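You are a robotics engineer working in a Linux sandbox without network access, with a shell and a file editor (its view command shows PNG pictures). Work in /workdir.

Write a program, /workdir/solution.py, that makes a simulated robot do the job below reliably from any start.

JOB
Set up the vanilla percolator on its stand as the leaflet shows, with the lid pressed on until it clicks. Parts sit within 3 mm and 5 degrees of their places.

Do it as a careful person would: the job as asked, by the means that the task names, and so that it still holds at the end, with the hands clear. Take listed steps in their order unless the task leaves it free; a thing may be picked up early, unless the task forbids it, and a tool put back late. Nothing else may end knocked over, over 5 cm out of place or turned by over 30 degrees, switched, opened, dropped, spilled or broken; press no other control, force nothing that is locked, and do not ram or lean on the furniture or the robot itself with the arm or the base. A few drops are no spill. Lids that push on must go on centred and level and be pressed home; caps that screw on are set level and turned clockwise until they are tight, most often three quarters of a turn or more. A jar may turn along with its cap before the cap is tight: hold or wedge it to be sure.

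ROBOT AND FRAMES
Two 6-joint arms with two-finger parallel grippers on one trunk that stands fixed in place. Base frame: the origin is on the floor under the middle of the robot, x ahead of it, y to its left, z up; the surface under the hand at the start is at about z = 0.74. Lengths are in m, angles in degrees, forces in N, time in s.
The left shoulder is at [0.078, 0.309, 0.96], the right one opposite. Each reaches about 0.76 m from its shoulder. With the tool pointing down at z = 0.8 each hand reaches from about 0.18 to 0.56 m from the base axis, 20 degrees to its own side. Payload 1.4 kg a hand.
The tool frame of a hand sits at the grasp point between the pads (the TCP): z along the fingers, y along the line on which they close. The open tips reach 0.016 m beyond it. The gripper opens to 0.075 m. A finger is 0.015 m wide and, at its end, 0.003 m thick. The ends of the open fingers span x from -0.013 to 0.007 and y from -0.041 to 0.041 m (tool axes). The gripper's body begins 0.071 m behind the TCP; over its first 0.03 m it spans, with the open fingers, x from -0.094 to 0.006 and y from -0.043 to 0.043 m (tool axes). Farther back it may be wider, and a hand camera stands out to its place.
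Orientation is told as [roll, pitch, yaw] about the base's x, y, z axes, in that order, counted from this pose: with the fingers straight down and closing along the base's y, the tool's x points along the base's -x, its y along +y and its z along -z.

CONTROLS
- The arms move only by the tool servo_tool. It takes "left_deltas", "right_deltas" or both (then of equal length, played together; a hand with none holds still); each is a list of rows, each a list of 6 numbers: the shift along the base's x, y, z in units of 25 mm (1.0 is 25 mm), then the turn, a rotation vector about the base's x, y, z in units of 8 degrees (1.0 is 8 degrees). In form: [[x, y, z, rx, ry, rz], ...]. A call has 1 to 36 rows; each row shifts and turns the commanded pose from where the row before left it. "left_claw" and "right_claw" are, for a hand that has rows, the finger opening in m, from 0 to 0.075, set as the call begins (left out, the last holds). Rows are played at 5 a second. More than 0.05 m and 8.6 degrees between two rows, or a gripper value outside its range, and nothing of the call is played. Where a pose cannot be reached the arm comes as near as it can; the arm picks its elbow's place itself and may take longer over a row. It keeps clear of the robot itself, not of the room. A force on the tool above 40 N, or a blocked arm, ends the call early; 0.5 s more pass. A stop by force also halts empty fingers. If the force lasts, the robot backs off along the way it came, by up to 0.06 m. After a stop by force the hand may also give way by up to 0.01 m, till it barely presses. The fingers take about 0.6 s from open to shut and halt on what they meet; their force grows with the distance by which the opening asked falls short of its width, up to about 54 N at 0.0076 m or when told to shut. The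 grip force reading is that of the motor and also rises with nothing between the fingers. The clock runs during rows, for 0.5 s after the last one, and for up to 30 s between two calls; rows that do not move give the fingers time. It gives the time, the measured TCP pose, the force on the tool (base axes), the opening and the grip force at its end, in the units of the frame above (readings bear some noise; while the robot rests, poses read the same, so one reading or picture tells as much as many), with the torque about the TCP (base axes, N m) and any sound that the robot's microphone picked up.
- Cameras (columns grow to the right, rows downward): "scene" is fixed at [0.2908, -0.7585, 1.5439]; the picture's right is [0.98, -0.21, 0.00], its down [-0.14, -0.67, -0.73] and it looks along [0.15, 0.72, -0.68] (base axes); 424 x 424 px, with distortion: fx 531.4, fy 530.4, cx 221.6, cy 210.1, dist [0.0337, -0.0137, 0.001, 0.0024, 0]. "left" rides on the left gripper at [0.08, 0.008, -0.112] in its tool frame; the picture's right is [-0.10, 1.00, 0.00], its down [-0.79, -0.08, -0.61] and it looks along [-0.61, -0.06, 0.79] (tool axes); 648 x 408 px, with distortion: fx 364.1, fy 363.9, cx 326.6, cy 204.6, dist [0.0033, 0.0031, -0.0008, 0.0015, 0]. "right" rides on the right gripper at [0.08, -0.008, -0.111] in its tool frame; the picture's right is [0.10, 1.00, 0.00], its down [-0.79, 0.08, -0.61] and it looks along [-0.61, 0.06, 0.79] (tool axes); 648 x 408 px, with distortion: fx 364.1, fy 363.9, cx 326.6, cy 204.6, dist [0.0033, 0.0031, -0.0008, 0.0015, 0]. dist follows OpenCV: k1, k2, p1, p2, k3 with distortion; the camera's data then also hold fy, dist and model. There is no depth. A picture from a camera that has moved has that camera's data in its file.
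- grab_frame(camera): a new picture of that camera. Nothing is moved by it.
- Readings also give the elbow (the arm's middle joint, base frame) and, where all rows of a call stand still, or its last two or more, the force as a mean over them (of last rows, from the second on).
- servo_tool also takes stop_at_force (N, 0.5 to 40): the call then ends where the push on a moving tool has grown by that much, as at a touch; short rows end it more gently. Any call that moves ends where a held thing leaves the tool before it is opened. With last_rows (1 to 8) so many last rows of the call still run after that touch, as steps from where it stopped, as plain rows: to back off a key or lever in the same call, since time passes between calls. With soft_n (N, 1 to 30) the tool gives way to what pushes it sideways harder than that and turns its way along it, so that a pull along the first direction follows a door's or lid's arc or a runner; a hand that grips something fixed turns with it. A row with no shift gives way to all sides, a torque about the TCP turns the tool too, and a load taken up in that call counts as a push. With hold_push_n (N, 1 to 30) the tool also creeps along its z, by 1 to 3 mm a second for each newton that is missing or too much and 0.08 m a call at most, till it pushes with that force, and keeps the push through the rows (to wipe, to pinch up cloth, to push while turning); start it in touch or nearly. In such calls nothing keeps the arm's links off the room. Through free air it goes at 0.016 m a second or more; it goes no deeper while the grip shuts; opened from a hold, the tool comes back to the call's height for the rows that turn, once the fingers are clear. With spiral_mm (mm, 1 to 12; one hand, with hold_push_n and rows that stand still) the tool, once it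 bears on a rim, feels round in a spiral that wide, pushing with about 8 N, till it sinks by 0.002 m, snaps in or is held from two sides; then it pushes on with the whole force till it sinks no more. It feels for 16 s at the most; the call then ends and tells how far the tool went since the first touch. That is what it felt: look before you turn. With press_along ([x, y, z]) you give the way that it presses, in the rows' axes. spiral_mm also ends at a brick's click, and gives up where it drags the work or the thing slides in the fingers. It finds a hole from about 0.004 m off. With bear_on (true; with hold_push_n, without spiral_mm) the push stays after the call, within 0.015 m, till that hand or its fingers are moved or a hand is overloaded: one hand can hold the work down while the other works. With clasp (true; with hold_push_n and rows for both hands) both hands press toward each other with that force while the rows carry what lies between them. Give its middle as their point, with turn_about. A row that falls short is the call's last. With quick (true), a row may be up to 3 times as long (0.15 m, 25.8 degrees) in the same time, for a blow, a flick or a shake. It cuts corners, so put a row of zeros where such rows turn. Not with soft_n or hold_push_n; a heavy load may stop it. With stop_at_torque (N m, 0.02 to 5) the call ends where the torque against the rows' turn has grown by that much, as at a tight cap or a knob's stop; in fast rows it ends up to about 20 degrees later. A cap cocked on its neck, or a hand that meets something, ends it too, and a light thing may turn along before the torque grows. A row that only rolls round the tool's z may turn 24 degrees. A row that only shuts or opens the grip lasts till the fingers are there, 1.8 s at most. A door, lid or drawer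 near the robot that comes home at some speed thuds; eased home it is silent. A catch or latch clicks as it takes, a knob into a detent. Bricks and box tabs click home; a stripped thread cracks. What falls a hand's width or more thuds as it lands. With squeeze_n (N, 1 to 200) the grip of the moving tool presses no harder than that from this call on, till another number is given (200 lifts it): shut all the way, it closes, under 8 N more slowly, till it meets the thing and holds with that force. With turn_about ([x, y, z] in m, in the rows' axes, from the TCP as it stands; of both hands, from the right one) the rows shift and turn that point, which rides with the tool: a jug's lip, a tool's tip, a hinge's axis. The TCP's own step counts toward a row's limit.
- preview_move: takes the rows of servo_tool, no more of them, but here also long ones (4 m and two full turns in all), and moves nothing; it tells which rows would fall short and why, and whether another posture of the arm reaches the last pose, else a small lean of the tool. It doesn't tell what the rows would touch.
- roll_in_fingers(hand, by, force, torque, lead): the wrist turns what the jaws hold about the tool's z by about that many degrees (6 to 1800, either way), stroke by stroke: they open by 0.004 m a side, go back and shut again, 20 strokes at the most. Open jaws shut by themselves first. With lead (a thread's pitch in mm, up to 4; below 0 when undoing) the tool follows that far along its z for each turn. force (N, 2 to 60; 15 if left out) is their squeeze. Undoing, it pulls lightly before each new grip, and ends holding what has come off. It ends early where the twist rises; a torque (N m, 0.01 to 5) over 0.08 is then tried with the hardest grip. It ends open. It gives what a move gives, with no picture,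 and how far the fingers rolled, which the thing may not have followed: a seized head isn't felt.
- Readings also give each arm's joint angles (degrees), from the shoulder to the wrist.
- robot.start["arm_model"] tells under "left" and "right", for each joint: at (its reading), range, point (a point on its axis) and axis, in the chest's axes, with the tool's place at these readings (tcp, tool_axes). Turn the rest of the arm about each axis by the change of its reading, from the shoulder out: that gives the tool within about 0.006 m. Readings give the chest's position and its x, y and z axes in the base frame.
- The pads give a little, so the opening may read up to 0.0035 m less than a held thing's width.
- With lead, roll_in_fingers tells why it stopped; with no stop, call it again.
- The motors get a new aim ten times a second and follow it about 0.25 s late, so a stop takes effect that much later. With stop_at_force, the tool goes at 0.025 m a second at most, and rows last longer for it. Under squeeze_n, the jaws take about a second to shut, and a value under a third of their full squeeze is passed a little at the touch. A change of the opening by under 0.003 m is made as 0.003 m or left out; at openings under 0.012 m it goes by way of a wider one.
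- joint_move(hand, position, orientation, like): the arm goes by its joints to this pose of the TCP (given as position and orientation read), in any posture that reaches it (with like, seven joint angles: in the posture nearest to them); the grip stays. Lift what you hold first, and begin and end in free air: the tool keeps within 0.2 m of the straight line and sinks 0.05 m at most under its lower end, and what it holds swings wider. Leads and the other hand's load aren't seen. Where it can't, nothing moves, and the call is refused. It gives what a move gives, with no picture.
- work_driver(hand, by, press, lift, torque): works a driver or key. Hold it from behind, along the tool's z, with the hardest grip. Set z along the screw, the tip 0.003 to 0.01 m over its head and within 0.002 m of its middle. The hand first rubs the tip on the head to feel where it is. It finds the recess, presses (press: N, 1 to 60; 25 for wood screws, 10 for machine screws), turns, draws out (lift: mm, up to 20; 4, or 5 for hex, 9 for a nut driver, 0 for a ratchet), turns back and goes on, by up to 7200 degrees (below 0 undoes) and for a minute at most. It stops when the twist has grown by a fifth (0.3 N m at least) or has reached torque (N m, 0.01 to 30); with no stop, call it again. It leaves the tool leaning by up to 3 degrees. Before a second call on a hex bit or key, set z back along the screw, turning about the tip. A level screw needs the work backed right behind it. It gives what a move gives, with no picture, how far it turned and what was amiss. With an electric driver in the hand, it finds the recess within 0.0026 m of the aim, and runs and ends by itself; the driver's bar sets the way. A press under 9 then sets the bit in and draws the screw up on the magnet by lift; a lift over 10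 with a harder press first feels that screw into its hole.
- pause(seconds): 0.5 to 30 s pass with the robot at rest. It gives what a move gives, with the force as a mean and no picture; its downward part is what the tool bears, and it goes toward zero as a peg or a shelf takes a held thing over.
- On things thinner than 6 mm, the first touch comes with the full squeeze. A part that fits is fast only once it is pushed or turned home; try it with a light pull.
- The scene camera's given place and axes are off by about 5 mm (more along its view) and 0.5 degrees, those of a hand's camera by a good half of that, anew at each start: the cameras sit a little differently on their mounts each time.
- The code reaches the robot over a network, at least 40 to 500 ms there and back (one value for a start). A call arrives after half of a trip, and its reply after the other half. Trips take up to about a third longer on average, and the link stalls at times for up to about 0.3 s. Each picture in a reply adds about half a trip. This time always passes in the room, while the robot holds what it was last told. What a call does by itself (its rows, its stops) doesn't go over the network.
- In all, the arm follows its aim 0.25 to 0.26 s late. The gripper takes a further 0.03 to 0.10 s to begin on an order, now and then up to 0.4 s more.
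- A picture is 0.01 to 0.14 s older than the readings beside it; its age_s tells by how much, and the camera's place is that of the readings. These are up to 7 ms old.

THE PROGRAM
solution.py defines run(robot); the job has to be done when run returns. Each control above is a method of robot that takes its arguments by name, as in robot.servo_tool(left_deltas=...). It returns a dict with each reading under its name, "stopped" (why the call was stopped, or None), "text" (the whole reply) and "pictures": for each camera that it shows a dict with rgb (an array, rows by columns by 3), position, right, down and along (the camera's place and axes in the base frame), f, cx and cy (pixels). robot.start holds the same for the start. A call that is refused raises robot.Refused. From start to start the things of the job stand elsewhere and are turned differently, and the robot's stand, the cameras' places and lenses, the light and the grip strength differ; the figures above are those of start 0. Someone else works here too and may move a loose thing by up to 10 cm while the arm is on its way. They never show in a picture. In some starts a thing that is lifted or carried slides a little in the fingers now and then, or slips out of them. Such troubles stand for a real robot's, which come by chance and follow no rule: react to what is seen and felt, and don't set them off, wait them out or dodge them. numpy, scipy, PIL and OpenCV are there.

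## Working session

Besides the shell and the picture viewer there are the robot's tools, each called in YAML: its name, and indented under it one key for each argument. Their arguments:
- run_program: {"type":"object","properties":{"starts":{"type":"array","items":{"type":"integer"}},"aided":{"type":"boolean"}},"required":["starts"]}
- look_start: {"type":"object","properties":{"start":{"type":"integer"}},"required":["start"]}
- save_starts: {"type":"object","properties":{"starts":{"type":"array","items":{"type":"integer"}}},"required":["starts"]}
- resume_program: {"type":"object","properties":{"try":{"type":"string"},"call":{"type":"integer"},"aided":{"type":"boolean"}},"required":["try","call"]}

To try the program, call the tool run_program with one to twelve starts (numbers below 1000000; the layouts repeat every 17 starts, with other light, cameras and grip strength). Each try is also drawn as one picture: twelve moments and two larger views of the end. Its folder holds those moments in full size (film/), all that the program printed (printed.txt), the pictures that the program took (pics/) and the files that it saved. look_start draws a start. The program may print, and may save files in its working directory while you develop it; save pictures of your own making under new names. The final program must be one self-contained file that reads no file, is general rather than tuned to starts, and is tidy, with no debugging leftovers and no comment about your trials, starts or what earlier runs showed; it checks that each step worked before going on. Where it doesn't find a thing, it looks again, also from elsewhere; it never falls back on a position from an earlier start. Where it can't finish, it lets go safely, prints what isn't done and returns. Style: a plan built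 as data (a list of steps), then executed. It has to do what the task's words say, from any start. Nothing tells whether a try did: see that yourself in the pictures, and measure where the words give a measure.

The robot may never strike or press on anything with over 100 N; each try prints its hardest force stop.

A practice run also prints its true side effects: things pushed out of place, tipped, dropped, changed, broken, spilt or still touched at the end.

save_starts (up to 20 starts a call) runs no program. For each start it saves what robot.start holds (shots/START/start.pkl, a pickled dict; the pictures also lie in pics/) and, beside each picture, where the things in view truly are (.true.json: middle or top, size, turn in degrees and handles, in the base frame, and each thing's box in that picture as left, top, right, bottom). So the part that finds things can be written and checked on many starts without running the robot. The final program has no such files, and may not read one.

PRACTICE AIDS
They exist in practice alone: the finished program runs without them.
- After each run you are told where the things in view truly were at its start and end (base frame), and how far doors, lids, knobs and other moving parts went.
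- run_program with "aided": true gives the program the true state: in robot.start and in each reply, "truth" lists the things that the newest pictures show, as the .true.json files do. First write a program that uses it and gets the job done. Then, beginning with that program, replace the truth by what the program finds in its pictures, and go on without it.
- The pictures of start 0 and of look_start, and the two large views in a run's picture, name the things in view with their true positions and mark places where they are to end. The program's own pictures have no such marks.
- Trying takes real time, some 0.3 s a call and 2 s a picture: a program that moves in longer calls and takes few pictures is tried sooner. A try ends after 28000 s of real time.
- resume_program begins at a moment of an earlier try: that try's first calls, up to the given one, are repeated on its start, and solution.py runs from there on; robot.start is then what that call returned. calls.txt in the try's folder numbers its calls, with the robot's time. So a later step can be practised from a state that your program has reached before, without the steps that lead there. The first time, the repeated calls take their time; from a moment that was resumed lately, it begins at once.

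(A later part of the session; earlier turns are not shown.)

```bash
cd /workdir; cat src/a_geom.py src/b_chain.py src/c_shapes.py src/d_models.py
```

```text
import math
from collections import Counter
from collections.abc import Callable
from contextlib import contextmanager
from dataclasses import dataclass
from functools import cache
from itertools import product

import cv2
import numpy as np
from scipy.spatial import ConvexHull
from scipy.spatial.transform import Rotation

MM = 0.001
DEG = math.pi / 180
UP = np.array([0.0, 0.0, 1.0])


# ---------------------------------------------------------------- rigid motions
# Poses are 4 x 4 matrices. The helpers also take stacks of them.

def length(v):
    return np.linalg.norm(v, axis=-1)


def unit(v):
    v = np.asarray(v, float)
    return v / np.maximum(length(v), 1e-12)[..., None]


def dot(a, b):
    return (a * b).sum(-1)


def from_segment(points, a, b):
    """The distances of points from the straight line between a and b."""
    share = np.clip(dot(points - a, b - a) / dot(b - a, b - a), 0, 1)
    return length(points - a - share[..., None] * (b - a))


def skew(v):
    return np.cross(np.eye(3), np.asarray(v, float)[..., None, :])


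def turn(vector):
    """Rotation matrix of a rotation vector in radians."""
    vector = np.asarray(vector, float)
    angle, cross = length(vector)[..., None, None], skew(unit(vector))
    return np.eye(3) + np.sin(angle) * cross + (1 - np.cos(angle)) * cross @ cross


def turn_vector(matrix):
    return Rotation.from_matrix(matrix).as_rotvec()


def frame(position=(0, 0, 0), rotation=np.eye(3)):
    position, rotation = np.asarray(position, float), np.asarray(rotation, float)
    pose = np.zeros(np.broadcast_shapes(position.shape[:-1], rotation.shape[:-2]) + (4, 4))
    pose[..., :3, :3], pose[..., :3, 3], pose[..., 3, 3] = rotation, position, 1
    return pose


def origin(pose):
    return pose[..., :3, 3]


def axis_of(pose):
    return pose[..., :3, 2]


def rotate(matrix, vector):
    return (matrix[..., :3, :3] @ np.asarray(vector, float)[..., None])[..., 0]


def inverse(pose):
    back = np.swapaxes(pose[..., :3, :3], -1, -2)
    return frame(-rotate(back, origin(pose)), back)


def apply(pose, points):
    """A list of points carried by a pose, or by each pose of a stack."""
    return points @ np.swapaxes(pose[..., :3, :3], -1, -2) + pose[..., None, :3, 3]


def point_at(pose, point):
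    return rotate(pose, point) + origin(pose)


def shifted(pose, shift):
    return frame(origin(pose) + shift, pose[..., :3, :3])


def spin(angle):
    """The motion that turns about the z axis."""
    return frame(rotation=turn(np.multiply.outer(angle, UP)))


def hinge(point, vector):
    """The motion that turns by a rotation vector about a point."""
    rotation = turn(vector)
    return frame(point - rotate(rotation, point), rotation)


def nudged(pose, twist):
    """The pose after a small shift and turn, both in its own axes."""
    return pose @ frame(twist[..., :3], turn(twist[..., 3:]))


def twist_between(a, b):
    step = inverse(a) @ b
    return np.concatenate([origin(step), turn_vector(step[..., :3, :3])], -1)


def between(a, b, share):
    return nudged(a, np.multiply.outer(share, twist_between(a, b)))


def angle_between(a, b):
    return np.arccos(np.clip(dot(unit(a), unit(b)), -1, 1))


def angle_about(axis, a, b):
    """The angle by which a has to turn about the axis to point like b."""
    return np.arctan2(dot(np.cross(a, b), axis), dot(a, b) - dot(a, axis) * dot(b, axis))


def wrapped(angle):
    return (angle + math.pi) % (2 * math.pi) - math.pi


def spread(shift, angle):
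    """Covariance of a twist from its standard deviations in mm and degrees."""
    return np.diag(np.r_[np.broadcast_to(shift, 3) * MM, np.broadcast_to(angle, 3) * DEG] ** 2)
# ---------------------------------------------------------------- arm kinematics

JOINTS = [0, 1, 3, 4, 5, 6]
FINGERS_DOWN = np.diag([-1.0, 1.0, -1.0])


class Chain:
    """An arm with a swivel, three parallel hinges and a two-axis wrist."""

    def __init__(self, start, side):
        model = start["arm_model"][side]
        chest = frame(start["chest position"], np.transpose(start["chest axes"]))
        self.at = np.radians(model["at"])[JOINTS]
        self.limits = np.radians(model["range"])[JOINTS]
        self.points = apply(chest, np.array(model["point"])[JOINTS])
        self.axes = unit(rotate(chest, np.array(model["axis"])[JOINTS]))
        self.tool = chest @ frame(model["tcp"], turn(turn_vector(np.transpose(model["tool_axes"]))))
        self.wrist = self.points[4] + self.axes[4] * dot(self.points[5] - self.points[4], self.axes[4])
        ahead = np.cross(self.axes[1], UP)
        self.ahead = unit(ahead * np.sign(dot(ahead, self.wrist - self.points[0])))

    def links(self, angles):
        """The motion of each link from where it is at the model's readings."""
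        moves = hinge(self.points, self.axes * (angles - self.at)[..., None])
        for joint in range(1, 6):
            moves[..., joint, :, :] = moves[..., joint - 1, :, :] @ moves[..., joint, :, :]
        return moves

    def pose(self, angles):
        return self.links(angles)[..., 5, :, :] @ self.tool

    def solve(self, pose):
        """Joint angles for a tool pose, and the room left to the nearest limit (below 0: no way)."""
        points, axes, normal = self.points, self.axes, self.axes[1]
        move = pose @ inverse(self.tool)
        swivel = angle_about(axes[0], self.ahead, point_at(move, self.wrist) - points[0])
        move = hinge(points[0], -np.multiply.outer(swivel, axes[0])) @ move
        roll_axis = rotate(move, axes[5])
        yaw_axis = unit(np.cross(normal, roll_axis)) * np.sign(dot(np.cross(normal, axes[5]), axes[4]))
        pitch = angle_about(normal, axes[4], yaw_axis)
        yaw = angle_about(yaw_axis, rotate(turn(np.multiply.outer(pitch, normal)), axes[5]), roll_axis)
        roll = angle_about(roll_axis, yaw_axis, rotate(move, axes[4]))

        plane = self.ahead + 1j * np.cross(normal, self.ahead)
        upper, fore = (points[2] - points[1]) @ plane, (points[3] - points[2]) @ plane
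        span = (point_at(move, self.wrist) - points[1]) @ plane \
            - np.exp(1j * pitch) * ((self.wrist - points[3]) @ plane)
        stretch = (abs(span) ** 2 - abs(upper) ** 2 - abs(fore) ** 2) / (2 * abs(upper * fore))
        bend, first_bend = np.arccos(np.clip(stretch, -1, 1)), np.angle(fore / upper)
        elbow = bend * np.sign(first_bend) - first_bend
        shoulder = np.angle(span / (upper + fore * np.exp(1j * elbow)))
        senses = np.sign(axes[1:4] @ normal)
        angles = self.at + np.stack([swivel, shoulder * senses[0], elbow * senses[1],
                                     (pitch - shoulder - elbow) * senses[2], yaw, roll], -1)
        middle = self.limits.mean(1)
        angles = middle + wrapped(angles - middle)
        room = np.minimum(angles - self.limits[:, 0], self.limits[:, 1] - angles).min(-1)
        return angles, np.minimum(room, np.where(stretch < 1, (bend - 12 * DEG) / 2, -stretch))
# ---------------------------------------------------------------- shapes
# A solid tells the edges that it shows to an eye, what it hides and how far points are from it.
# Solids are described in mm.

EDGE_STEP = 3.5 * MM
SKIN = 0.6 * MM


def strung(corners, step):
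    """Points and directions along a chain of straight lines."""
    points, directions = [], []
    for a, b in zip(corners, corners[1:]):
        count = max(1, round(length(b - a) / step))
        points.append(a + np.outer((np.arange(count) + 0.5) / count, b - a))
        directions.append(np.tile(unit(b - a), (count, 1)))
    return np.vstack(points), np.vstack(directions)


def circled(centre, radius):
    count = max(10, round(2 * math.pi * radius / EDGE_STEP))
    angles = np.arange(count) * 2 * math.pi / count
    rays = np.c_[np.cos(angles), np.sin(angles), np.zeros(count)]
    return centre + radius * rays, np.cross(UP, rays)


def joined(edges):
    edges = list(edges) + [(np.zeros((0, 3)), np.zeros((0, 3)))]
    return np.vstack([edge[0] for edge in edges]), np.vstack([edge[1] for edge in edges])


class Lathe:
    """A solid of revolution, from the corners (radius, height, marks) of its cross-section.

    The mark "o" says that the corner shows as a circle, "|" that the wall after it shows an outline.
    """

    def __init__(self, profile, at=(0, 0, 0), opaque=True):
        self.at, self.opaque = np.array(at) * MM, opaque
        self.corners = np.array([corner[:2] for corner in profile], float) * MM
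        self.sides = np.roll(self.corners, -1, 0) - self.corners
        marks = ["".join(corner[2:]) for corner in profile]
        self.walls = [index for index, mark in enumerate(marks) if "|" in mark]
        self.circles = joined(circled(self.at + UP * height, radius)
                              for (radius, height), mark in zip(self.corners, marks) if "o" in mark)
        rings = [circled(self.at + UP * height, radius)[0] for radius, height in self.corners]
        self.cloud = np.vstack(rings)

    def edges(self, eye):
        eye, found = eye - self.at, [self.circles]
        for index in self.walls:
            (radius, height), (widening, rise) = self.corners[index], self.sides[index]
            grazing = (radius + widening / rise * (eye[2] - height)) / max(length(eye[:2]), MM)
            for sense in (1, -1) if abs(grazing) < 0.97 else ():
                angle = math.atan2(eye[1], eye[0]) + sense * math.acos(grazing)
                ray = np.array([math.cos(angle), math.sin(angle), 0])
                foot = self.at + ray * radius + UP * height
                found.append(strung([foot, foot + ray * widening + UP * rise], EDGE_STEP))
        return joined(found)

    def hides(self, points, eye):
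        if not self.opaque:
            return np.zeros(len(points), bool)
        start, ray = (points - self.at)[:, None], unit(eye - points)[:, None]
        (radius, height), (widening, rise) = self.corners.T, self.sides.T
        flat = abs(rise) < 1e-7
        reach = (height - start[..., 2]) / (ray[..., 2] + 1e-12)
        off = length(start[..., :2] + reach[..., None] * ray[..., :2]) - radius
        hidden = flat & (reach > SKIN) & (off * (off - widening) < 0)
        slope = widening / np.where(flat, 1, rise)
        level = radius + slope * (start[..., 2] - height)
        a = dot(ray[..., :2], ray[..., :2]) - (slope * ray[..., 2]) ** 2 + 1e-12
        b = dot(start[..., :2], ray[..., :2]) - level * slope * ray[..., 2]
        square = b * b - a * (dot(start[..., :2], start[..., :2]) - level ** 2)
        for sense in (1, -1):
            reach = (sense * np.sqrt(np.maximum(square, 0)) - b) / a
            above = start[..., 2] + reach * ray[..., 2] - height
            hidden |= (square > 1e-8) & (reach > SKIN) & (above * (above - rise) < 0)
        return hidden.any(1)

    def distance(self, points):
        points = points - self.at
        offset = np.c_[length(points[:, :2]), points[:, 2]][:, None] - self.corners
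        share = np.clip(dot(offset, self.sides) / dot(self.sides, self.sides), 0, 1)
        gap = length(offset - share[..., None] * self.sides).min(1)
        level = offset[..., 1] / (self.sides[:, 1] + 1e-12)
        crossings = (level >= 0) & (level < 1) & (offset[..., 0] < level * self.sides[:, 0])
        return np.where(crossings.sum(1) % 2, -gap, gap)


class Block:
    """The convex hull of some corners, with drawn lines and with bores (x, y, radius) along z."""

    def __init__(self, corners, lines=(), bores=(), step=EDGE_STEP):
        self.cloud = np.array(corners, float) * MM
        self.planes = np.unique(ConvexHull(self.cloud).equations.round(7), axis=0)
        self.bores = np.array(bores, float).reshape(-1, 3) * MM
        levels = self.cloud[:, 2].min(), self.cloud[:, 2].max()
        self.lines = joined([strung(np.array(line, float) * MM, step) for line in lines]
                            + [circled(np.array([x, y, z]), radius)
                               for x, y, radius in self.bores for z in levels])

    def edges(self, eye):
        return self.lines

    def hides(self, points, eye):
        ray = unit(eye - points)
        height = points @ self.planes[:, :3].T + self.planes[:, 3] + 0.1 * MM
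        slope = ray @ self.planes[:, :3].T + 1e-12
        enter = np.maximum(np.where(slope < 0, -height / slope, 0).max(1), 0)
        leave = np.minimum(np.where(slope > 0, -height / slope, 9).min(1), length(eye - points))
        hidden = leave - enter > SKIN
        for x, y, radius in self.bores:
            ends = points[:, :2] + np.stack([enter, leave])[..., None] * ray[:, :2]
            hidden &= length(ends - [x, y]).max(0) > radius + 0.1 * MM
        return hidden

    def distance(self, points):
        return (points @ self.planes[:, :3].T + self.planes[:, 3]).max(1)


def box(xs, ys, zs):
    return Block([(x, y, z) for x in xs for y in ys for z in zs])


def slab(outline, bottom, top, drawn=(), **options):
    """A prism whose outline shows at the drawn heights."""
    corners = [(x, y, z) for z in (bottom, top) for x, y in outline]
    return Block(corners, [[(x, y, z) for x, y in outline + outline[:1]] for z in drawn], **options)


def oblong(middle, width, span, radius):
    """The outline of a rectangle with round corners."""
    return [(middle + east * (width / 2 - radius) + radius * math.cos((quarter + k / 3) * math.pi / 2),
             north * (span / 2 - radius) + radius * math.sin((quarter + k / 3) * math.pi / 2))
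            for quarter, (east, north) in enumerate([(1, 1), (-1, 1), (-1, -1), (1, -1)])
            for k in range(4)]


class Shape:
    """Solids that belong together."""

    SKETCH_POINTS = 64
    SKETCH_STEP = 6 * DEG

    def __init__(self, *solids, turned=False):
        self.solids, self.turned, self.sketches = solids, turned, {}
        self.cloud = np.vstack([solid.cloud for solid in solids])
        self.bounds = [(solid.cloud.min(0), solid.cloud.max(0)) for solid in solids]
        self.middle = (self.cloud.min(0) + self.cloud.max(0)) / 2
        self.radius = length(self.cloud - self.middle).max()

    def hides(self, points, eye):
        hidden, ray = np.zeros(len(points), bool), unit(eye - points)
        for solid, (low, high) in zip(self.solids, self.bounds):
            near = length(np.cross((low + high) / 2 - points, ray)) < length(high - low) / 2
            if near.any():
                hidden[near] |= solid.hides(points[near], eye)
        return hidden

    def edges(self, eye):
        points, directions = joined(solid.edges(eye) for solid in self.solids)
        shown = ~self.hides(points, eye)
        return points[shown], directions[shown]

    def sketch(self, elevation_index):
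        """A fixed number of the edge points that an eye over the x axis sees."""
        if elevation_index not in self.sketches:
            angle = elevation_index * self.SKETCH_STEP
            edges = np.stack(self.edges(self.middle + 0.3 * np.array([math.cos(angle), 0, math.sin(angle)])))
            picks = np.linspace(0, edges.shape[1] - 1, self.SKETCH_POINTS).round().astype(int)
            self.sketches[elevation_index] = edges[:, picks].astype(np.float32)
        return self.sketches[elevation_index]

    def distance(self, points, horizon):
        """Distances of points from the shape, each as far as it is under its horizon."""
        gaps = horizon + np.zeros(len(points))
        for solid, (low, high) in zip(self.solids, self.bounds):
            near = np.maximum(low - points, points - high).max(1) < gaps
            if near.any():
                gaps[near] = np.minimum(gaps[near], solid.distance(points[near]))
        return gaps
# ---------------------------------------------------------------- the kit, the bench and the hands
# The world frame is that of the stand: its origin lies under the ring's middle, on the board's top.

WORLD = np.eye(4)
TABLE_LEVEL = -8 * MM
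POST = [(0, 16.5), (6.93, 16.5, "|"), (6.93, 85.4, "o"), (3.42, 85.4, "|"), (3.42, 100.2, "o"),
        (1.5, 103.2, "o"), (0, 103.2)]
BOARD = slab(oblong(20, 280, 640, 11.1), -8, 0, drawn=[0], step=12 * MM)
STAND = [slab(oblong(0, 98.4, 148.4, 3), 0, 15.3, drawn=[15.3], step=7 * MM),
         slab(oblong(0, 99.8, 149.8, 3), 3.6, 14.3, drawn=[3.6], step=7 * MM),
         Lathe([(24.75, 16.5, "o"), (30, 16.5, "o"), (30, 20.8, "o"), (24.75, 20.8, "o")]),
         Lathe(POST, (0, 55.1, 0)), Lathe(POST, (0, -55.1, 0))]
LABEL = slab([(-102.9, 50.2), (-115.3, 50.2), (-115.3, -50.2), (-102.9, -50.2)], 0, 0.3,
             drawn=[0.3], step=7 * MM)
CUP = Lathe([(20, 0, "o|"), (20, 32, "o"), (16.5, 32, "o"), (16.5, 0)], (-50, 245.3, 0))
PEDESTAL = Lathe([(0, 0), (14, 0, "o"), (14, 7, "o"), (0, 7)], (70.5, -140.2, 0))
RAILS = [box((55, 105), (y - 3, y + 3), (0, 7)) for y in (165, 235)]
RIG = Shape(BOARD, LABEL, *STAND, CUP, PEDESTAL)
GROUND = Shape(BOARD, box((-400, 600), (-800, 800), (-60, -8)), PEDESTAL, *RAILS)
FIXTURES = Shape(*STAND, CUP)
SUPPORTS = Shape(PEDESTAL, *RAILS)
NEIGHBOURS = Shape(
    Block([(x, y, z) for y in (-250, 270) for x, z in ((180, -8), (270, 265), (420, -8))]),  # leaflet
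    Block([(x, y, -8) for x in (32, 150) for y in (412, 650)]
          + [(x, y, 45) for x in (58, 120) for y in (470, 600)]),  # the heap of cloth
    box((-500, 500), (-900, -458), (100, 154)),  # side table
    box((-500, 500), (-900, -505), (-60, 228)))  # its frame and what stands on it

PLATE_OUTLINE = [(sense * x, sense * y) for sense in (1, -1) for x, y in
                 [(27.8, -4.7), (27.8, 4.7), (10.5, 61.7), (4.1, 66.8), (-4.1, 66.8), (-10.5, 61.7)]]
SHAPES = {
    "beaker": Shape(Lathe([(0, 0), (23.5, 0), (23.5, 1.7, "o|"), (24.1, 53), (24.35, 55.6, "o"),
                           (22.2, 55.6, "o"), (22.2, 2), (0, 2)], opaque=False), turned=True),
    "plate": Shape(slab(PLATE_OUTLINE, 0.4, 9.9, drawn=[0.4, 9.9],
                        bores=[(0, 0, 15.85), (0, 55, 3.85), (0, -55, 3.85)])),
    "body": Shape(Lathe([(0, 0), (3.3, 0, "|"), (15.4, 20, "o|"), (15.4, 30), (26, 30.4, "o"),
                         (26, 33, "o|"), (26, 77), (29, 77, "o"), (29, 79.3, "o"), (26, 79.3, "|"),
                         (26, 89.2, "o"), (23.2, 89.2, "o"), (23.2, 33), (0, 33)]), turned=True),
    "sieve": Shape(Lathe([(0, 0), (22.3, 0.3, "o"), (21.7, 3.9, "o"), (5.94, 3.9, "|"),
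                          (5.94, 79.1, "o"), (2.66, 82.2, "o"), (0, 82.2)]), turned=True),
    "basket": Shape(Lathe([(6.5, 0, "o"), (22, 0, "o|"), (22, 63.9, "o"), (19.5, 63.9, "o"),
                           (6.8, 63.5, "o")]), turned=True),
    "disc": Shape(Lathe([(6.45, 0, "o"), (22.15, 0, "o"), (22.15, 3, "o"), (12, 3.45, "o|"),
                         (12, 12.06, "o"), (6.45, 12.06, "o")]), turned=True),
    "lid": Shape(Lathe([(26.5, 0, "o"), (29.4, 0, "o|"), (29.4, 43.4, "o"), (8.4, 43.4, "|"),
                        (9.9, 57.3, "o"), (0, 57.3), (0, 40), (26.5, 40)]), turned=True),
}

# A finger's cross-sections along the tool's z: (z, front x, back x, inner y, outer y).
FINGER = np.array([(16, -5.6, 5.0, 0, 2.7), (8, -13.4, 5.1, 0, 4.2), (-5, -23, 5.2, 0, 6.2),
                   (-20, -39, 5.3, 1.5, 11), (-40, -55.7, 5.5, 2.4, 19.5), (-58, -88, 5.7, 2.9, 26.4),
                   (-71, -94, 5.7, 3, 34)])
OPEN = 75 * MM


def finger_lines(opening):
    """The edges of both fingers that the hand's own camera sees, as solids without a body."""
    z, front, back, inner, outer = FINGER[:-1].T
    lines = []
    for sense in (1, -1):
        inside, outside = sense * (opening / MM / 2 + np.array([inner, outer]))
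        lines += [np.c_[back, outside, z], np.c_[front, inside, z],
                  [(back[0], inside[0], z[0]), (back[0], outside[0], z[0])],
                  [(back[0], inside[0], z[0]), (front[0], inside[0], z[0])]]
    corners = [(x, y, z) for x in (-90, -80) for y in (-5, 5) for z in (-150, -140)]
    return Shape(Block(corners, lines, step=2.5 * MM))


@cache
def hand_shape(opening_mm):
    """What a hand hides, a little too large."""
    solids = [box((-96, 8), (-88, 88), (-110, -68)), box((-80, -8), (-35, 35), (-210, -110))]
    for sense in (1, -1):
        for sections in FINGER[:3], FINGER[2:]:
            solids.append(Block([(x, sense * (opening_mm / 2 + y), z + (z > 10))
                                 for z, front, back, inner, outer in sections
                                 for x in (front - 1.5, back + 0.5) for y in (inner - 0.3, outer + 1)]))
    return Shape(*solids)


@cache
def hand_cloud(opening_mm):
    """Points on a hand, and how much farther than the fingertips each has to stay from things."""
    points = []
    for z in np.r_[16:-20:-4, -20:-72:-8]:
        front, back, inner, outer = (np.interp(-z, -FINGER[:, 0], column) for column in FINGER.T[1:])
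        for x in np.linspace(front, back, 2 + int((back - front) / (6 if z > -20 else 12))):
            points += [(x, sense * (opening_mm / 2 + y), z, max(0, -z) / 25)
                       for sense in (1, -1) for y in (inner, outer)]
    span = max(45, opening_mm / 2 + 42)
    points += [(x, y, z, 5) for x in np.linspace(-94, 6, 7) for y in np.linspace(-span, span, 11)
               for z in (-73, -100) if z > -80 or abs(y) == span or x in (-94, 6)]
    points += [(-44, 0, z, 42) for z in (-125, -160, -195)]
    points += [(x, 0, -124, 10) for x in (15, 35, 55)]
    points += [(80 + 0.61 * back + 0.79 * out, y, -112 - 0.79 * back + 0.61 * out, 4.5)  # the camera
               for back in (-1, 12, 25) for out in (-13, 0, 13) for y in (-21, -7, 7, 21)]
    points = np.array(points) * MM
    return points[:, :3], points[:, 3]
```

```bash
cd /workdir; cat src/e_vision.py src/f2_find.py
```

```text
# ---------------------------------------------------------------- fitting shapes to pictures

DIRECTIONS = 12
DARK = 40.0
FAINT = 0.04


def camera_pose(picture):
    axes = np.c_[picture["right"], picture["down"], picture["along"]]
    return frame(picture["position"], turn(turn_vector(axes)))


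class View:
    """An undistorted picture with the camera's pose, that pose's covariance and what blocks the sight."""

    def __init__(self, picture):
        self.focal = np.array([picture["f"], picture["fy"]])
        self.centre = np.array([picture["cx"], picture["cy"]])
        self.size = np.array(picture["rgb"].shape[1::-1])
        lens = np.array([[self.focal[0], 0, self.centre[0]], [0, self.focal[1], self.centre[1]], [0, 0, 1]])
        maps = cv2.initUndistortRectifyMap(lens, np.array(picture["dist"], float), None, lens,
                                           tuple(self.size), cv2.CV_32FC1)
        self.rgb = cv2.remap(np.ascontiguousarray(picture["rgb"][..., :3]), *maps, cv2.INTER_CUBIC,
                             borderMode=cv2.BORDER_REPLICATE)
        self.reading = camera_pose(picture)
        self.pose, self.doubt = np.eye(4), spread(0.01, 0.001)
        self.side, self.placed, self.hand = None, False, None
        self.blockers, self.explained, self.cached = [], [], {}

    def project(self, points):
        """Pixels of points that are given in the camera's axes."""
        return points[..., :2] / np.maximum(points[..., 2:], MM) * self.focal + self.centre

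    def shows(self, points, margin=4):
        """Whether points in the camera's axes are in the picture and not behind the camera's own hand."""
        pixels = self.project(points)
        shown = (points[:, 2] > 0.03) & ((pixels > margin) & (pixels < self.size - 1 - margin)).all(1)
        if self.hand:
            shape, tool = self.hand
            shown &= ~shape.hides(apply(inverse(tool), points), origin(inverse(tool)))
        return shown

    def smooth(self):
        if "smooth" not in self.cached:
            self.cached["smooth"] = cv2.GaussianBlur(self.rgb.astype(np.float32), (0, 0), 0.7)
        return self.cached["smooth"]

    def open_area(self):
        """A mask of the picture without the camera's own hand."""
        if "open" in self.cached:
            return self.cached["open"]
        mask = np.zeros(self.size[::-1], np.uint8)
        mask[3:-3, 3:-3] = 1
        if self.hand:
            shape, tool = self.hand
            for solid in shape.solids:
                corners = apply(tool, solid.cloud)
                if corners[:, 2].min() > 0.01:
                    cv2.fillConvexPoly(mask, cv2.convexHull(self.project(corners).round().astype(np.int32)), 0)
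        return self.cached.setdefault("open", cv2.erode(mask, np.ones((5, 5), np.uint8)))

    def explain(self, shape, pose):
        """Takes the edges of a known thing out of the maps that guide a search."""
        if shape in self.explained:
            return
        self.explained.append(shape)
        self.blockers = self.blockers + [(shape, pose)] * shape.turned
        points, directions, _ = self.outline(shape, pose, self.pose)
        seen = inverse(self.pose) @ pose
        ends = [self.project(apply(seen, points + reach * directions)) for reach in (-6 * MM, 6 * MM)]
        mask = self.open_area().copy()
        cv2.polylines(mask, list(np.stack(ends, 1).round().astype(np.int32)), False, 0, 5)
        self.cached = {"open": self.open_area(), "unexplained": mask & self.cached.get("unexplained", mask)}

    def edge_layers(self):
        """Per direction, how clearly an edge of that direction runs through each second pixel."""
        if "edges" not in self.cached:
            light = np.log(self.smooth() + DARK)
            across, down = (cv2.Sobel(light, cv2.CV_32F, *order, scale=1 / 8) for order in ((1, 0), (0, 1)))
            xx, yy, xy = dot(across, across), dot(down, down), dot(across, down)
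            slope, angle = np.sqrt(xx + yy), np.arctan2(2 * xy, xx - yy) / 2
            rows, columns = np.indices(slope.shape, np.float32)
            ridge = self.cached.get("unexplained", self.open_area()) > 0
            for sense in (1, -1):
                ridge &= slope >= cv2.remap(slope, columns + sense * np.cos(angle), rows + sense * np.sin(angle),
                                            cv2.INTER_LINEAR)
            floor = max(0.6 * FAINT, 2.6 * float(np.median(slope)))
            strength = slope[ridge] ** 4 / (slope[ridge] ** 4 + floor ** 4)
            cells = rows[ridge].astype(int) // 2, columns[ridge].astype(int) // 2
            layers = np.zeros((DIRECTIONS, *((self.size[::-1] + 1) // 2)), np.float32)
            for index, layer in enumerate(layers):
                np.maximum.at(layer, cells, strength * np.cos(angle[ridge] - index * math.pi / DIRECTIONS) ** 12)
            self.cached["edges"] = (255 * layers).astype(np.uint8)
        return self.cached["edges"]

    def variety(self):
        """How much the edges round each second pixel run in all directions, as those of a part do."""
        if "variety" not in self.cached:
            layers = [cv2.blur(layer.astype(np.float32), (35, 35)) for layer in self.edge_layers()]
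            self.cached["variety"] = np.sort(layers, 0)[:2 * DIRECTIONS // 3].mean(0)
        return self.cached["variety"]

    def edge_maps(self, reach):
        """Per direction, how well the edges within reach of each second pixel fit that direction."""
        if reach not in self.cached:
            disc = cv2.getStructuringElement(cv2.MORPH_ELLIPSE, (1 + 2 * (reach // 3),) * 2)
            maps = np.array([cv2.GaussianBlur(cv2.dilate(layer, disc), (0, 0), reach / 4)
                             for layer in self.edge_layers()], np.float32) / 255
            area = self.open_area()[::2, ::2]
            self.cached[reach] = (100 * (maps - 0.7 * maps.mean(0) - 0.1) * area).astype(np.int8)
        return self.cached[reach]

    def evidence(self, poses, points, directions, reach):
        """For each pose in the camera's axes, how well the edge points lie on edges of the picture."""
        maps, poses = self.edge_maps(reach), poses.astype(np.float32)
        turned = np.swapaxes(poses[:, :3, :3], 1, 2)
        x, y, z = np.moveaxis(points.astype(np.float32) @ turned + poses[:, None, :3, 3], -1, 0)
        dx, dy, dz = np.moveaxis(directions.astype(np.float32) @ turned, -1, 0)
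        z = np.maximum(z, np.float32(MM))
        x, y = x / z, y / z
        way = np.rint(np.arctan2(x * dz - dx, dy - y * dz) * (DIRECTIONS / math.pi)).astype(np.int32) % DIRECTIONS
        column, row = (np.clip(value * float(focal / 2) + float(centre / 2 + 0.25), 0, count - 1).astype(np.int32)
                       for value, focal, centre, count in zip((x, y), self.focal, self.centre, maps.shape[:0:-1]))
        return maps[way, row, column].mean(1) / 100

    def in_sight(self, shape, pose, camera, points):
        """Which points of a shape are in the picture and not behind something else."""
        shown = self.shows(apply(inverse(camera) @ pose, points))
        for solid, place in self.blockers:
            if solid is not shape and shown.any():
                back = inverse(place)
                shown[shown] = ~solid.hides(apply(back @ pose, points[shown]), point_at(back, origin(camera)))
        return shown

    def outline(self, shape, pose, camera):
        """The edge points of a shape that this view shows from the given camera pose, and their number in all."""
        points, directions = shape.edges(point_at(inverse(pose), origin(camera)))
        shown = self.in_sight(shape, pose, camera, points)
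        return points[shown], directions[shown], len(points)

    def nearest_edges(self, pixels, normals, width):
        """For each pixel, the offset of the likeliest edge along its normal, and how clear that edge is."""
        reach = int(2.5 * width + 3)
        offsets = np.arange(-reach, reach + 0.1, 0.5)
        profile = 0
        for side in (-1.5, 0, 1.5):
            track = (pixels + side * normals[:, ::-1] * [-1, 1])[:, None] + offsets[:, None] * normals[:, None]
            profile = profile + cv2.remap(self.smooth(), track.astype(np.float32), None, cv2.INTER_CUBIC,
                                          borderMode=cv2.BORDER_REPLICATE) / 3
        slope = length(profile[:, 2:] - profile[:, :-2]) / (profile.mean((1, 2))[:, None] + DARK)
        before, here, after, offsets = slope[:, :-2], slope[:, 1:-1], slope[:, 2:], offsets[2:-2]
        peak = (here > before) & (here >= after)
        best = np.arange(len(pixels)), (peak * here / (here + 2 * FAINT)
                                        * np.exp(-0.5 * (offsets / width) ** 2)).argmax(1)
        before, here, after = before[best], here[best], after[best]
        offset = offsets[best[1]] + peak[best] * 0.25 * (before - after) / np.minimum(before - 2 * here + after, -1e-9)
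        return offset, peak[best] * here ** 2 / (here ** 2 + FAINT ** 2)


@dataclass
class Fit:
    """A shape's pose as the views show it."""
    pose: np.ndarray
    doubt: np.ndarray
    cameras: list
    knowledge: list  # per view, what its edges alone tell about the camera's pose
    matched: np.ndarray  # per view, the edge points that were found in the picture
    shown: np.ndarray  # per view, the edge points that ought to be there
    cover: np.ndarray  # per view, the share of the shape's edges that is in sight
    surprise: float  # the squared distance from the expected pose, in standard deviations
    views: list

    @property
    def quality(self):
        return self.matched.sum() / (self.shown.sum() + 10)


def align(shapes, expected, doubt, views, widths, start=None):
    """Moves a shape, and the cameras within their own doubt, till its edges lie on those in the views."""
    shapes = shapes if isinstance(shapes, list) else [shapes] * len(views)
    pose, cameras = start or (expected, [view.pose for view in views])
    priors = [np.linalg.inv(cov + spread(1e-3, 1e-4)) for cov in [doubt] + [view.doubt for view in views]]
    count, last_width = len(views), None
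    prior = np.zeros((6 * count + 6,) * 2)
    for index, block in enumerate(priors):
        prior[6 * index:6 * index + 6, 6 * index:6 * index + 6] = block
    for width in widths:
        if width != last_width:
            outlines = [view.outline(shape, pose, camera) for shape, view, camera in zip(shapes, views, cameras)]
        last_width, rows, offsets, weights, owners = width, [np.zeros((0, len(prior)))], [[]], [[]], [[]]
        for index, (view, camera, (points, directions, _)) in enumerate(zip(views, cameras, outlines)):
            if len(points) == 0:
                continue
            seen = inverse(camera) @ pose
            places = apply(seen, points)
            pixels = view.project(places)
            normals = unit(view.project(apply(seen, points + 0.1 * MM * directions)) - pixels)[:, ::-1] * [1, -1]
            offset, weight = view.nearest_edges(pixels, normals, width)
            pull = np.c_[normals, -dot(normals, places[:, :2]) / places[:, 2]] * view.focal[0] / places[:, 2:]
            own = pull @ seen[:3, :3]
            row = np.zeros((len(points), len(prior)))
            row[:, :6] = np.c_[own, np.cross(points, own)]
            row[:, 6 * index + 6:6 * index + 12] = -np.c_[pull, np.cross(places, pull)]
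            rows.append(row), offsets.append(offset), weights.append(weight), owners.append([index] * len(points))
        rows, offsets, weights, owners = (np.concatenate(items) for items in (rows, offsets, weights, owners))
        strayed = np.concatenate([twist_between(expected, pose)]
                                 + [twist_between(view.pose, camera) for view, camera in zip(views, cameras)])
        step = np.zeros(len(prior))
        for _ in range(4):
            trust = weights / (1 + ((offsets - rows @ step) / (0.8 * width)) ** 2) ** 2 / max(width, 1) ** 2
            known = rows.T @ (rows * trust[:, None])
            step = np.linalg.solve(known + prior, rows.T @ (trust * offsets) - prior @ strayed)
        pose = nudged(pose, step[:6])
        cameras = [nudged(camera, step[6 * index + 6:6 * index + 12]) for index, camera in enumerate(cameras)]
    hits = weights * np.exp(-0.5 * ((offsets - rows @ step) / 0.9) ** 2)
    return Fit(pose, np.linalg.inv(known + prior)[:6, :6], cameras,
               [known[6 * index + 6:6 * index + 12, 6 * index + 6:6 * index + 12] for index in range(count)],
               np.array([hits[owners == index].sum() for index in range(count)]),
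               np.array([len(points) for points, _, _ in outlines]),
               np.array([len(points) / max(total, 1) for points, _, total in outlines]),
               float((strayed + step) @ prior @ (strayed + step)), views)


def likely_twists(doubt, judge, reaches, count, keep, seed=0):
    """The few twists within a covariance that a judge likes best, found from coarse to fine."""
    random = np.random.default_rng(seed)
    values, vectors = np.linalg.eigh(doubt)
    root = vectors * np.sqrt(np.maximum(values, 0))
    trials, jitter = random.normal(size=(2 * count, 6)), 0.5
    trials[0] = 0
    for reach in reaches:
        merit = judge(trials @ root.T, reach) - 0.002 * dot(trials, trials)
        ranked = trials[np.argsort(-merit)]
        best = ranked[:count // 25]
        blend = random.choice(best, count) - random.choice(best, count)
        bred = random.choice(best, count) + jitter * (0.6 * blend + 0.25 * random.normal(size=(count, 6)))
        trials, jitter = np.vstack([best, bred]), 0.8 * jitter
    chosen = [ranked[0]]
    for trial in ranked[1:count // 10]:
        if len(chosen) < keep and length(trial - np.array(chosen)).min() > 1:
            chosen.append(trial)
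    return np.array(chosen) @ root.T
# ---------------------------------------------------------------- finding the parts

# The ways in which a part can rest: the tilt of its axis, and how readily that is believed.
RESTING_TILTS = {"beaker": {0: 1, 18: 1, 90: 0.9, 180: 0.8},
                 "plate": {0: 1},
                 "body": {0: 1, 53: 0.9, 86: 1, 180: 0.8},
                 "sieve": {0: 1, 18: 1, 102: 0.9},
                 "basket": {0: 1, 15: 1, 90: 1, 180: 1},
                 "disc": {0: 1, 18: 1, 138: 0.7, 180: 0.8},
                 "lid": {0: 1, 14: 1, 90: 0.8, 144: 0.7, 180: 0.8}}
LEANING_TILTS = dict.fromkeys((20, 35, 50, 65, 78, 102, 115, 130), 0.8)
WORK_AREA = np.array([(-340, -450), (178, 700)]) * MM
GRID = 8 * MM


def warmth(rgb):
    red, green, blue = np.moveaxis(rgb, -1, 0)
    return np.clip(((green - blue) / (green + blue + 10) - 0.09) / 0.09, 0, 1) * (red > 0.95 * green)


def coolness(rgb):
    return 1 - warmth(rgb)


def darkness(rgb):
    return np.clip((125 - rgb.max(-1)) / 30, 0, 1)


def whiteness(rgb):
    return np.clip((rgb.min(-1) - 120) / 40, 0, 1)


def steeliness(rgb):
    return coolness(rgb) * np.clip((rgb.max(-1) - 40) / 30, 0, 1)


# The colours of rings (radius, height) that lie just under the parts' surfaces.
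PAINT = {"basket": [(warmth, [(21.8, 18), (21.8, 44), (11, 0.25), (14, 0.25), (17, 0.25)]),
                    (coolness, [(11, 63.4), (14, 63.5), (16, 63.55)])],
         "disc": [(warmth, [(17, 3), (11.8, 7), (9.5, 11.9), (15, 0.2)])],
         "lid": [(darkness, [(29.2, 12), (29.2, 32), (20, 43.2), (5, 57.1), (14, 40.2)])],
         "plate": [(whiteness, [(21, 9.8)])],
         "body": [(steeliness, [(25.8, 45), (25.8, 65), (25.8, 85), (23.4, 80), (12, 32.8)])],
         "sieve": [(steeliness, [(15, 3.7), (15, 0.4)])],
         "beaker": [(steeliness, [(24.3, 50), (12, 2)])]}


def middle_of(name, pose):
    return point_at(pose, SHAPES[name].middle)


def tilt_of(pose):
    return angle_between(axis_of(pose), UP)


def ground_level(places):
    """The height of the table, the board, the stand's foot or the rails under places (x, y)."""
    outside = (abs(places[..., :2] - [20 * MM, 0]) - [140 * MM, 320 * MM]).max(-1)
    on_stand = (abs(places[..., :2]) < [50 * MM, 75 * MM]).all(-1)
    on_rails = (abs(places[..., :2] - [80 * MM, 200 * MM]) < 25 * MM).all(-1)
    return TABLE_LEVEL * np.clip(0.5 + outside / (30 * MM), 0, 1) + 16 * MM * on_stand + 7 * MM * on_rails


def resting_poses(name, tilt, places, headings):
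    """Per heading, the poses of a part that rests at this tilt with its middle over the places."""
    shape, poses = SHAPES[name], []
    for heading in headings:
        rotation = turn(UP * heading) @ turn([0, tilt * DEG, 0])
        height = -((shape.cloud - shape.middle) @ rotation.T)[:, 2].min()
        poses.append(frame(np.c_[places, ground_level(places) + height] - rotation @ shape.middle, rotation))
    return np.array(poses)


def weigh(name, poses, views, reach):
    """How well the part at each of the poses agrees with the edges in the views."""
    shape, total, count = SHAPES[name], np.zeros(len(poses)), np.full(len(poses), 0.7)
    sketches = np.array([shape.sketch(index) for index in range(-15, 16)]) if shape.turned else None
    for view in views:
        seen = inverse(view.pose) @ poses
        middles = point_at(seen, shape.middle)
        inside = (middles[:, 2] > 0.06) & (abs(view.project(middles) - view.size / 2) < view.size / 2 + 10).all(1)
        count += inside
        for batch in np.array_split(np.flatnonzero(inside), 1 + inside.sum() // 4000) if inside.any() else ():
            if shape.turned:
                eye = origin(inverse(seen[batch])) - shape.middle
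                sketch = sketches[np.rint(np.arcsin(unit(eye)[:, 2]) / shape.SKETCH_STEP).astype(int) + 15]
                total[batch] += view.evidence(seen[batch] @ spin(np.arctan2(eye[:, 1], eye[:, 0])),
                                              sketch[:, 0], sketch[:, 1], reach)
            else:
                total[batch] += view.evidence(seen[batch], *shape.sketch(15), reach)
    return 3 * total / count ** 0.8


def colour_match(name, pose, views):
    """The share of a part's visible surface that has the right colour."""
    matches = [[0.6]]
    for test, rings in PAINT[name]:
        points = np.vstack([circled(UP * height * MM, radius * MM)[0] for radius, height in rings])
        for view in views:
            shown = points[~SHAPES[name].hides(points, point_at(inverse(pose), origin(view.pose)))]
            shown = shown[view.in_sight(SHAPES[name], pose, view.pose, shown)]
            columns, rows = view.project(apply(inverse(view.pose) @ pose, shown)).round().astype(int).T
            matches.append(test(view.rgb[rows, columns].astype(float)))
    return np.concatenate(matches).mean()


def end_over_end(name, pose):
    return pose @ hinge(SHAPES[name].middle, [math.pi, 0, 0])


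def about_middle(name, shift, angle):
    """Covariance of a part's pose when its middle may shift (mm) and it may turn about that (degrees)."""
    shape, carry = SHAPES[name], np.eye(6)
    carry[:3, 3:] = skew(shape.middle)
    angle = np.broadcast_to(angle, 3) * [1, 1, 0 if shape.turned else 1]
    return carry @ spread(shift, angle) @ carry.T


def polish(name, poses, views, rounds, random):
    """Lets each of the poses climb to better agreement with the views."""
    shape, first = SHAPES[name], poses
    for reach, shift, angle in rounds:
        twists = random.normal(size=(len(poses), 60, 6)) * np.repeat([shift * MM, angle * DEG], 3)
        twists[:, 0] = 0
        trials = poses[:, None] @ shifted(hinge(shape.middle, twists[..., 3:]), twists[..., :3])
        merits = weigh(name, trials.reshape(-1, 4, 4), views, reach).reshape(trials.shape[:2])
        merits -= 0.15 * ((tilt_of(trials) - tilt_of(first)[:, None]) / (7 * DEG)) ** 2
        merits -= 0.15 * ((middle_of(name, trials) - middle_of(name, first)[:, None])[..., 2] / (7 * MM)) ** 2
        poses = trials[np.arange(len(poses)), merits.argmax(1)]
    return poses[np.argsort(-merits.max(1))]


def distinct(name, poses, count):
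    chosen, middles = [], middle_of(name, poses)
    for index in range(len(poses)):
        alike = (length(middles[chosen] - middles[index]) < 14 * MM) \
            & (angle_between(axis_of(poses[chosen]), axis_of(poses[index])) < 25 * DEG)
        if not alike.any():
            chosen.append(index)
            if len(chosen) == count:
                break
    return poses[chosen]


def busy_places(name, views, taken):
    """Places where the views show edges that may belong to the part."""
    places = np.mgrid[slice(*WORK_AREA[:, 0], GRID), slice(*WORK_AREA[:, 1], GRID)].reshape(2, -1).T
    points = np.c_[places, np.full(len(places), 22 * MM if SHAPES[name].radius > 30 * MM else 5 * MM)]
    busy, seen = np.zeros(len(places)), np.zeros(len(places))
    for view in views:
        local = apply(inverse(view.pose), points)
        pixels = view.project(local)
        inside = np.flatnonzero((local[:, 2] > 0.06) & ((pixels > 0) & (pixels < view.size - 1)).all(1))
        columns, rows = pixels[inside].astype(int).T
        free = view.open_area()[rows, columns] > 0
        colour = cv2.blur(PAINT[name][0][0](view.rgb[::2, ::2].astype(np.float32)), (15, 15))
        busy[inside] += free * (view.variety() * colour)[rows // 2, columns // 2]
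        seen[inside] += free
    merit = busy / (seen + 0.3)
    for shape, pose in taken:
        merit[shape.distance(apply(inverse(pose), points), 10 * MM) < 6 * MM] = 0
    order = np.argsort(-merit)[:1400]
    return places[order[merit[order] > 0.1 * merit.max()]]


def facing(name, pose, views):
    """The views that show a part at this pose, best first."""
    shape, ranks = SHAPES[name], []
    for index, view in enumerate(views):
        middle = point_at(inverse(view.pose), middle_of(name, pose))
        if middle[2] > 0.05 and (abs(view.project(middle) - view.size / 2) < view.size / 2 + 25).all():
            share = view.shows(apply(inverse(view.pose) @ pose, shape.cloud[::5])).mean()
            ranks += [(length(middle) / share, index)] if share > 0.2 else []
    return [views[index] for _, index in sorted(ranks)]


def rests(name, pose, taken):
    """Whether a part at this pose touches what is around it, and reaches into nothing."""
    cloud = apply(pose, SHAPES[name].cloud)
    gap = min(shape.distance(apply(inverse(place), cloud), 10 * MM).min() for shape, place in [(GROUND, WORLD), *taken])
    return -5 * MM < gap < (6 if SHAPES[name].turned else 11) * MM and middle_of(name, pose)[0] < WORK_AREA[1, 0]


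def spot(name, views, taken, tilts):
    """The best fit of a part that rests anywhere in the views at about one of the tilts, or None."""
    places = busy_places(name, views, taken + [(NEIGHBOURS, WORLD)])
    shape, random, best = SHAPES[name], np.random.default_rng(0), (0, None)
    for tilt, belief in tilts.items() if len(places) else ():
        count = 12 if not shape.turned else 1 if tilt in (0, 180) else 6 if tilt < 30 else 10 if tilt > 120 else 20
        headings = np.arange(count) * (2 if shape.turned else 1) * math.pi / count
        poses = resting_poses(name, tilt, places, headings).reshape(-1, 4, 4)
        poses = distinct(name, poses[np.argsort(-weigh(name, poses, views, 9))[:2000]], 24 if count > 10 else 12)
        poses = distinct(name, polish(name, poses, views, [(9, 3, 6), (6, 2, 4)], random), 8)
        poses = distinct(name, polish(name, poses, views, [(6, 1.5, 3), (3, 1, 2), (3, 0.7, 1.5)], random), 3)
        if name == "basket":
            poses = [max(pose, end_over_end(name, pose), key=lambda way: colour_match(name, way, views))
                     for pose in poses]
        for pose in poses:
            near = facing(name, pose, views)[:4]
            if near and colour_match(name, pose, near) > 0.5:
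                fit = align(shape, pose, about_middle(name, 3, 6), near, [2.5, 2.5, 1.5, 1, 1])
                merit = belief * (fit.quality - 0.3) * fit.matched.sum() ** 0.5
                if merit > best[0] and rests(name, fit.pose, taken):
                    best = merit, fit
    return best[1]
```

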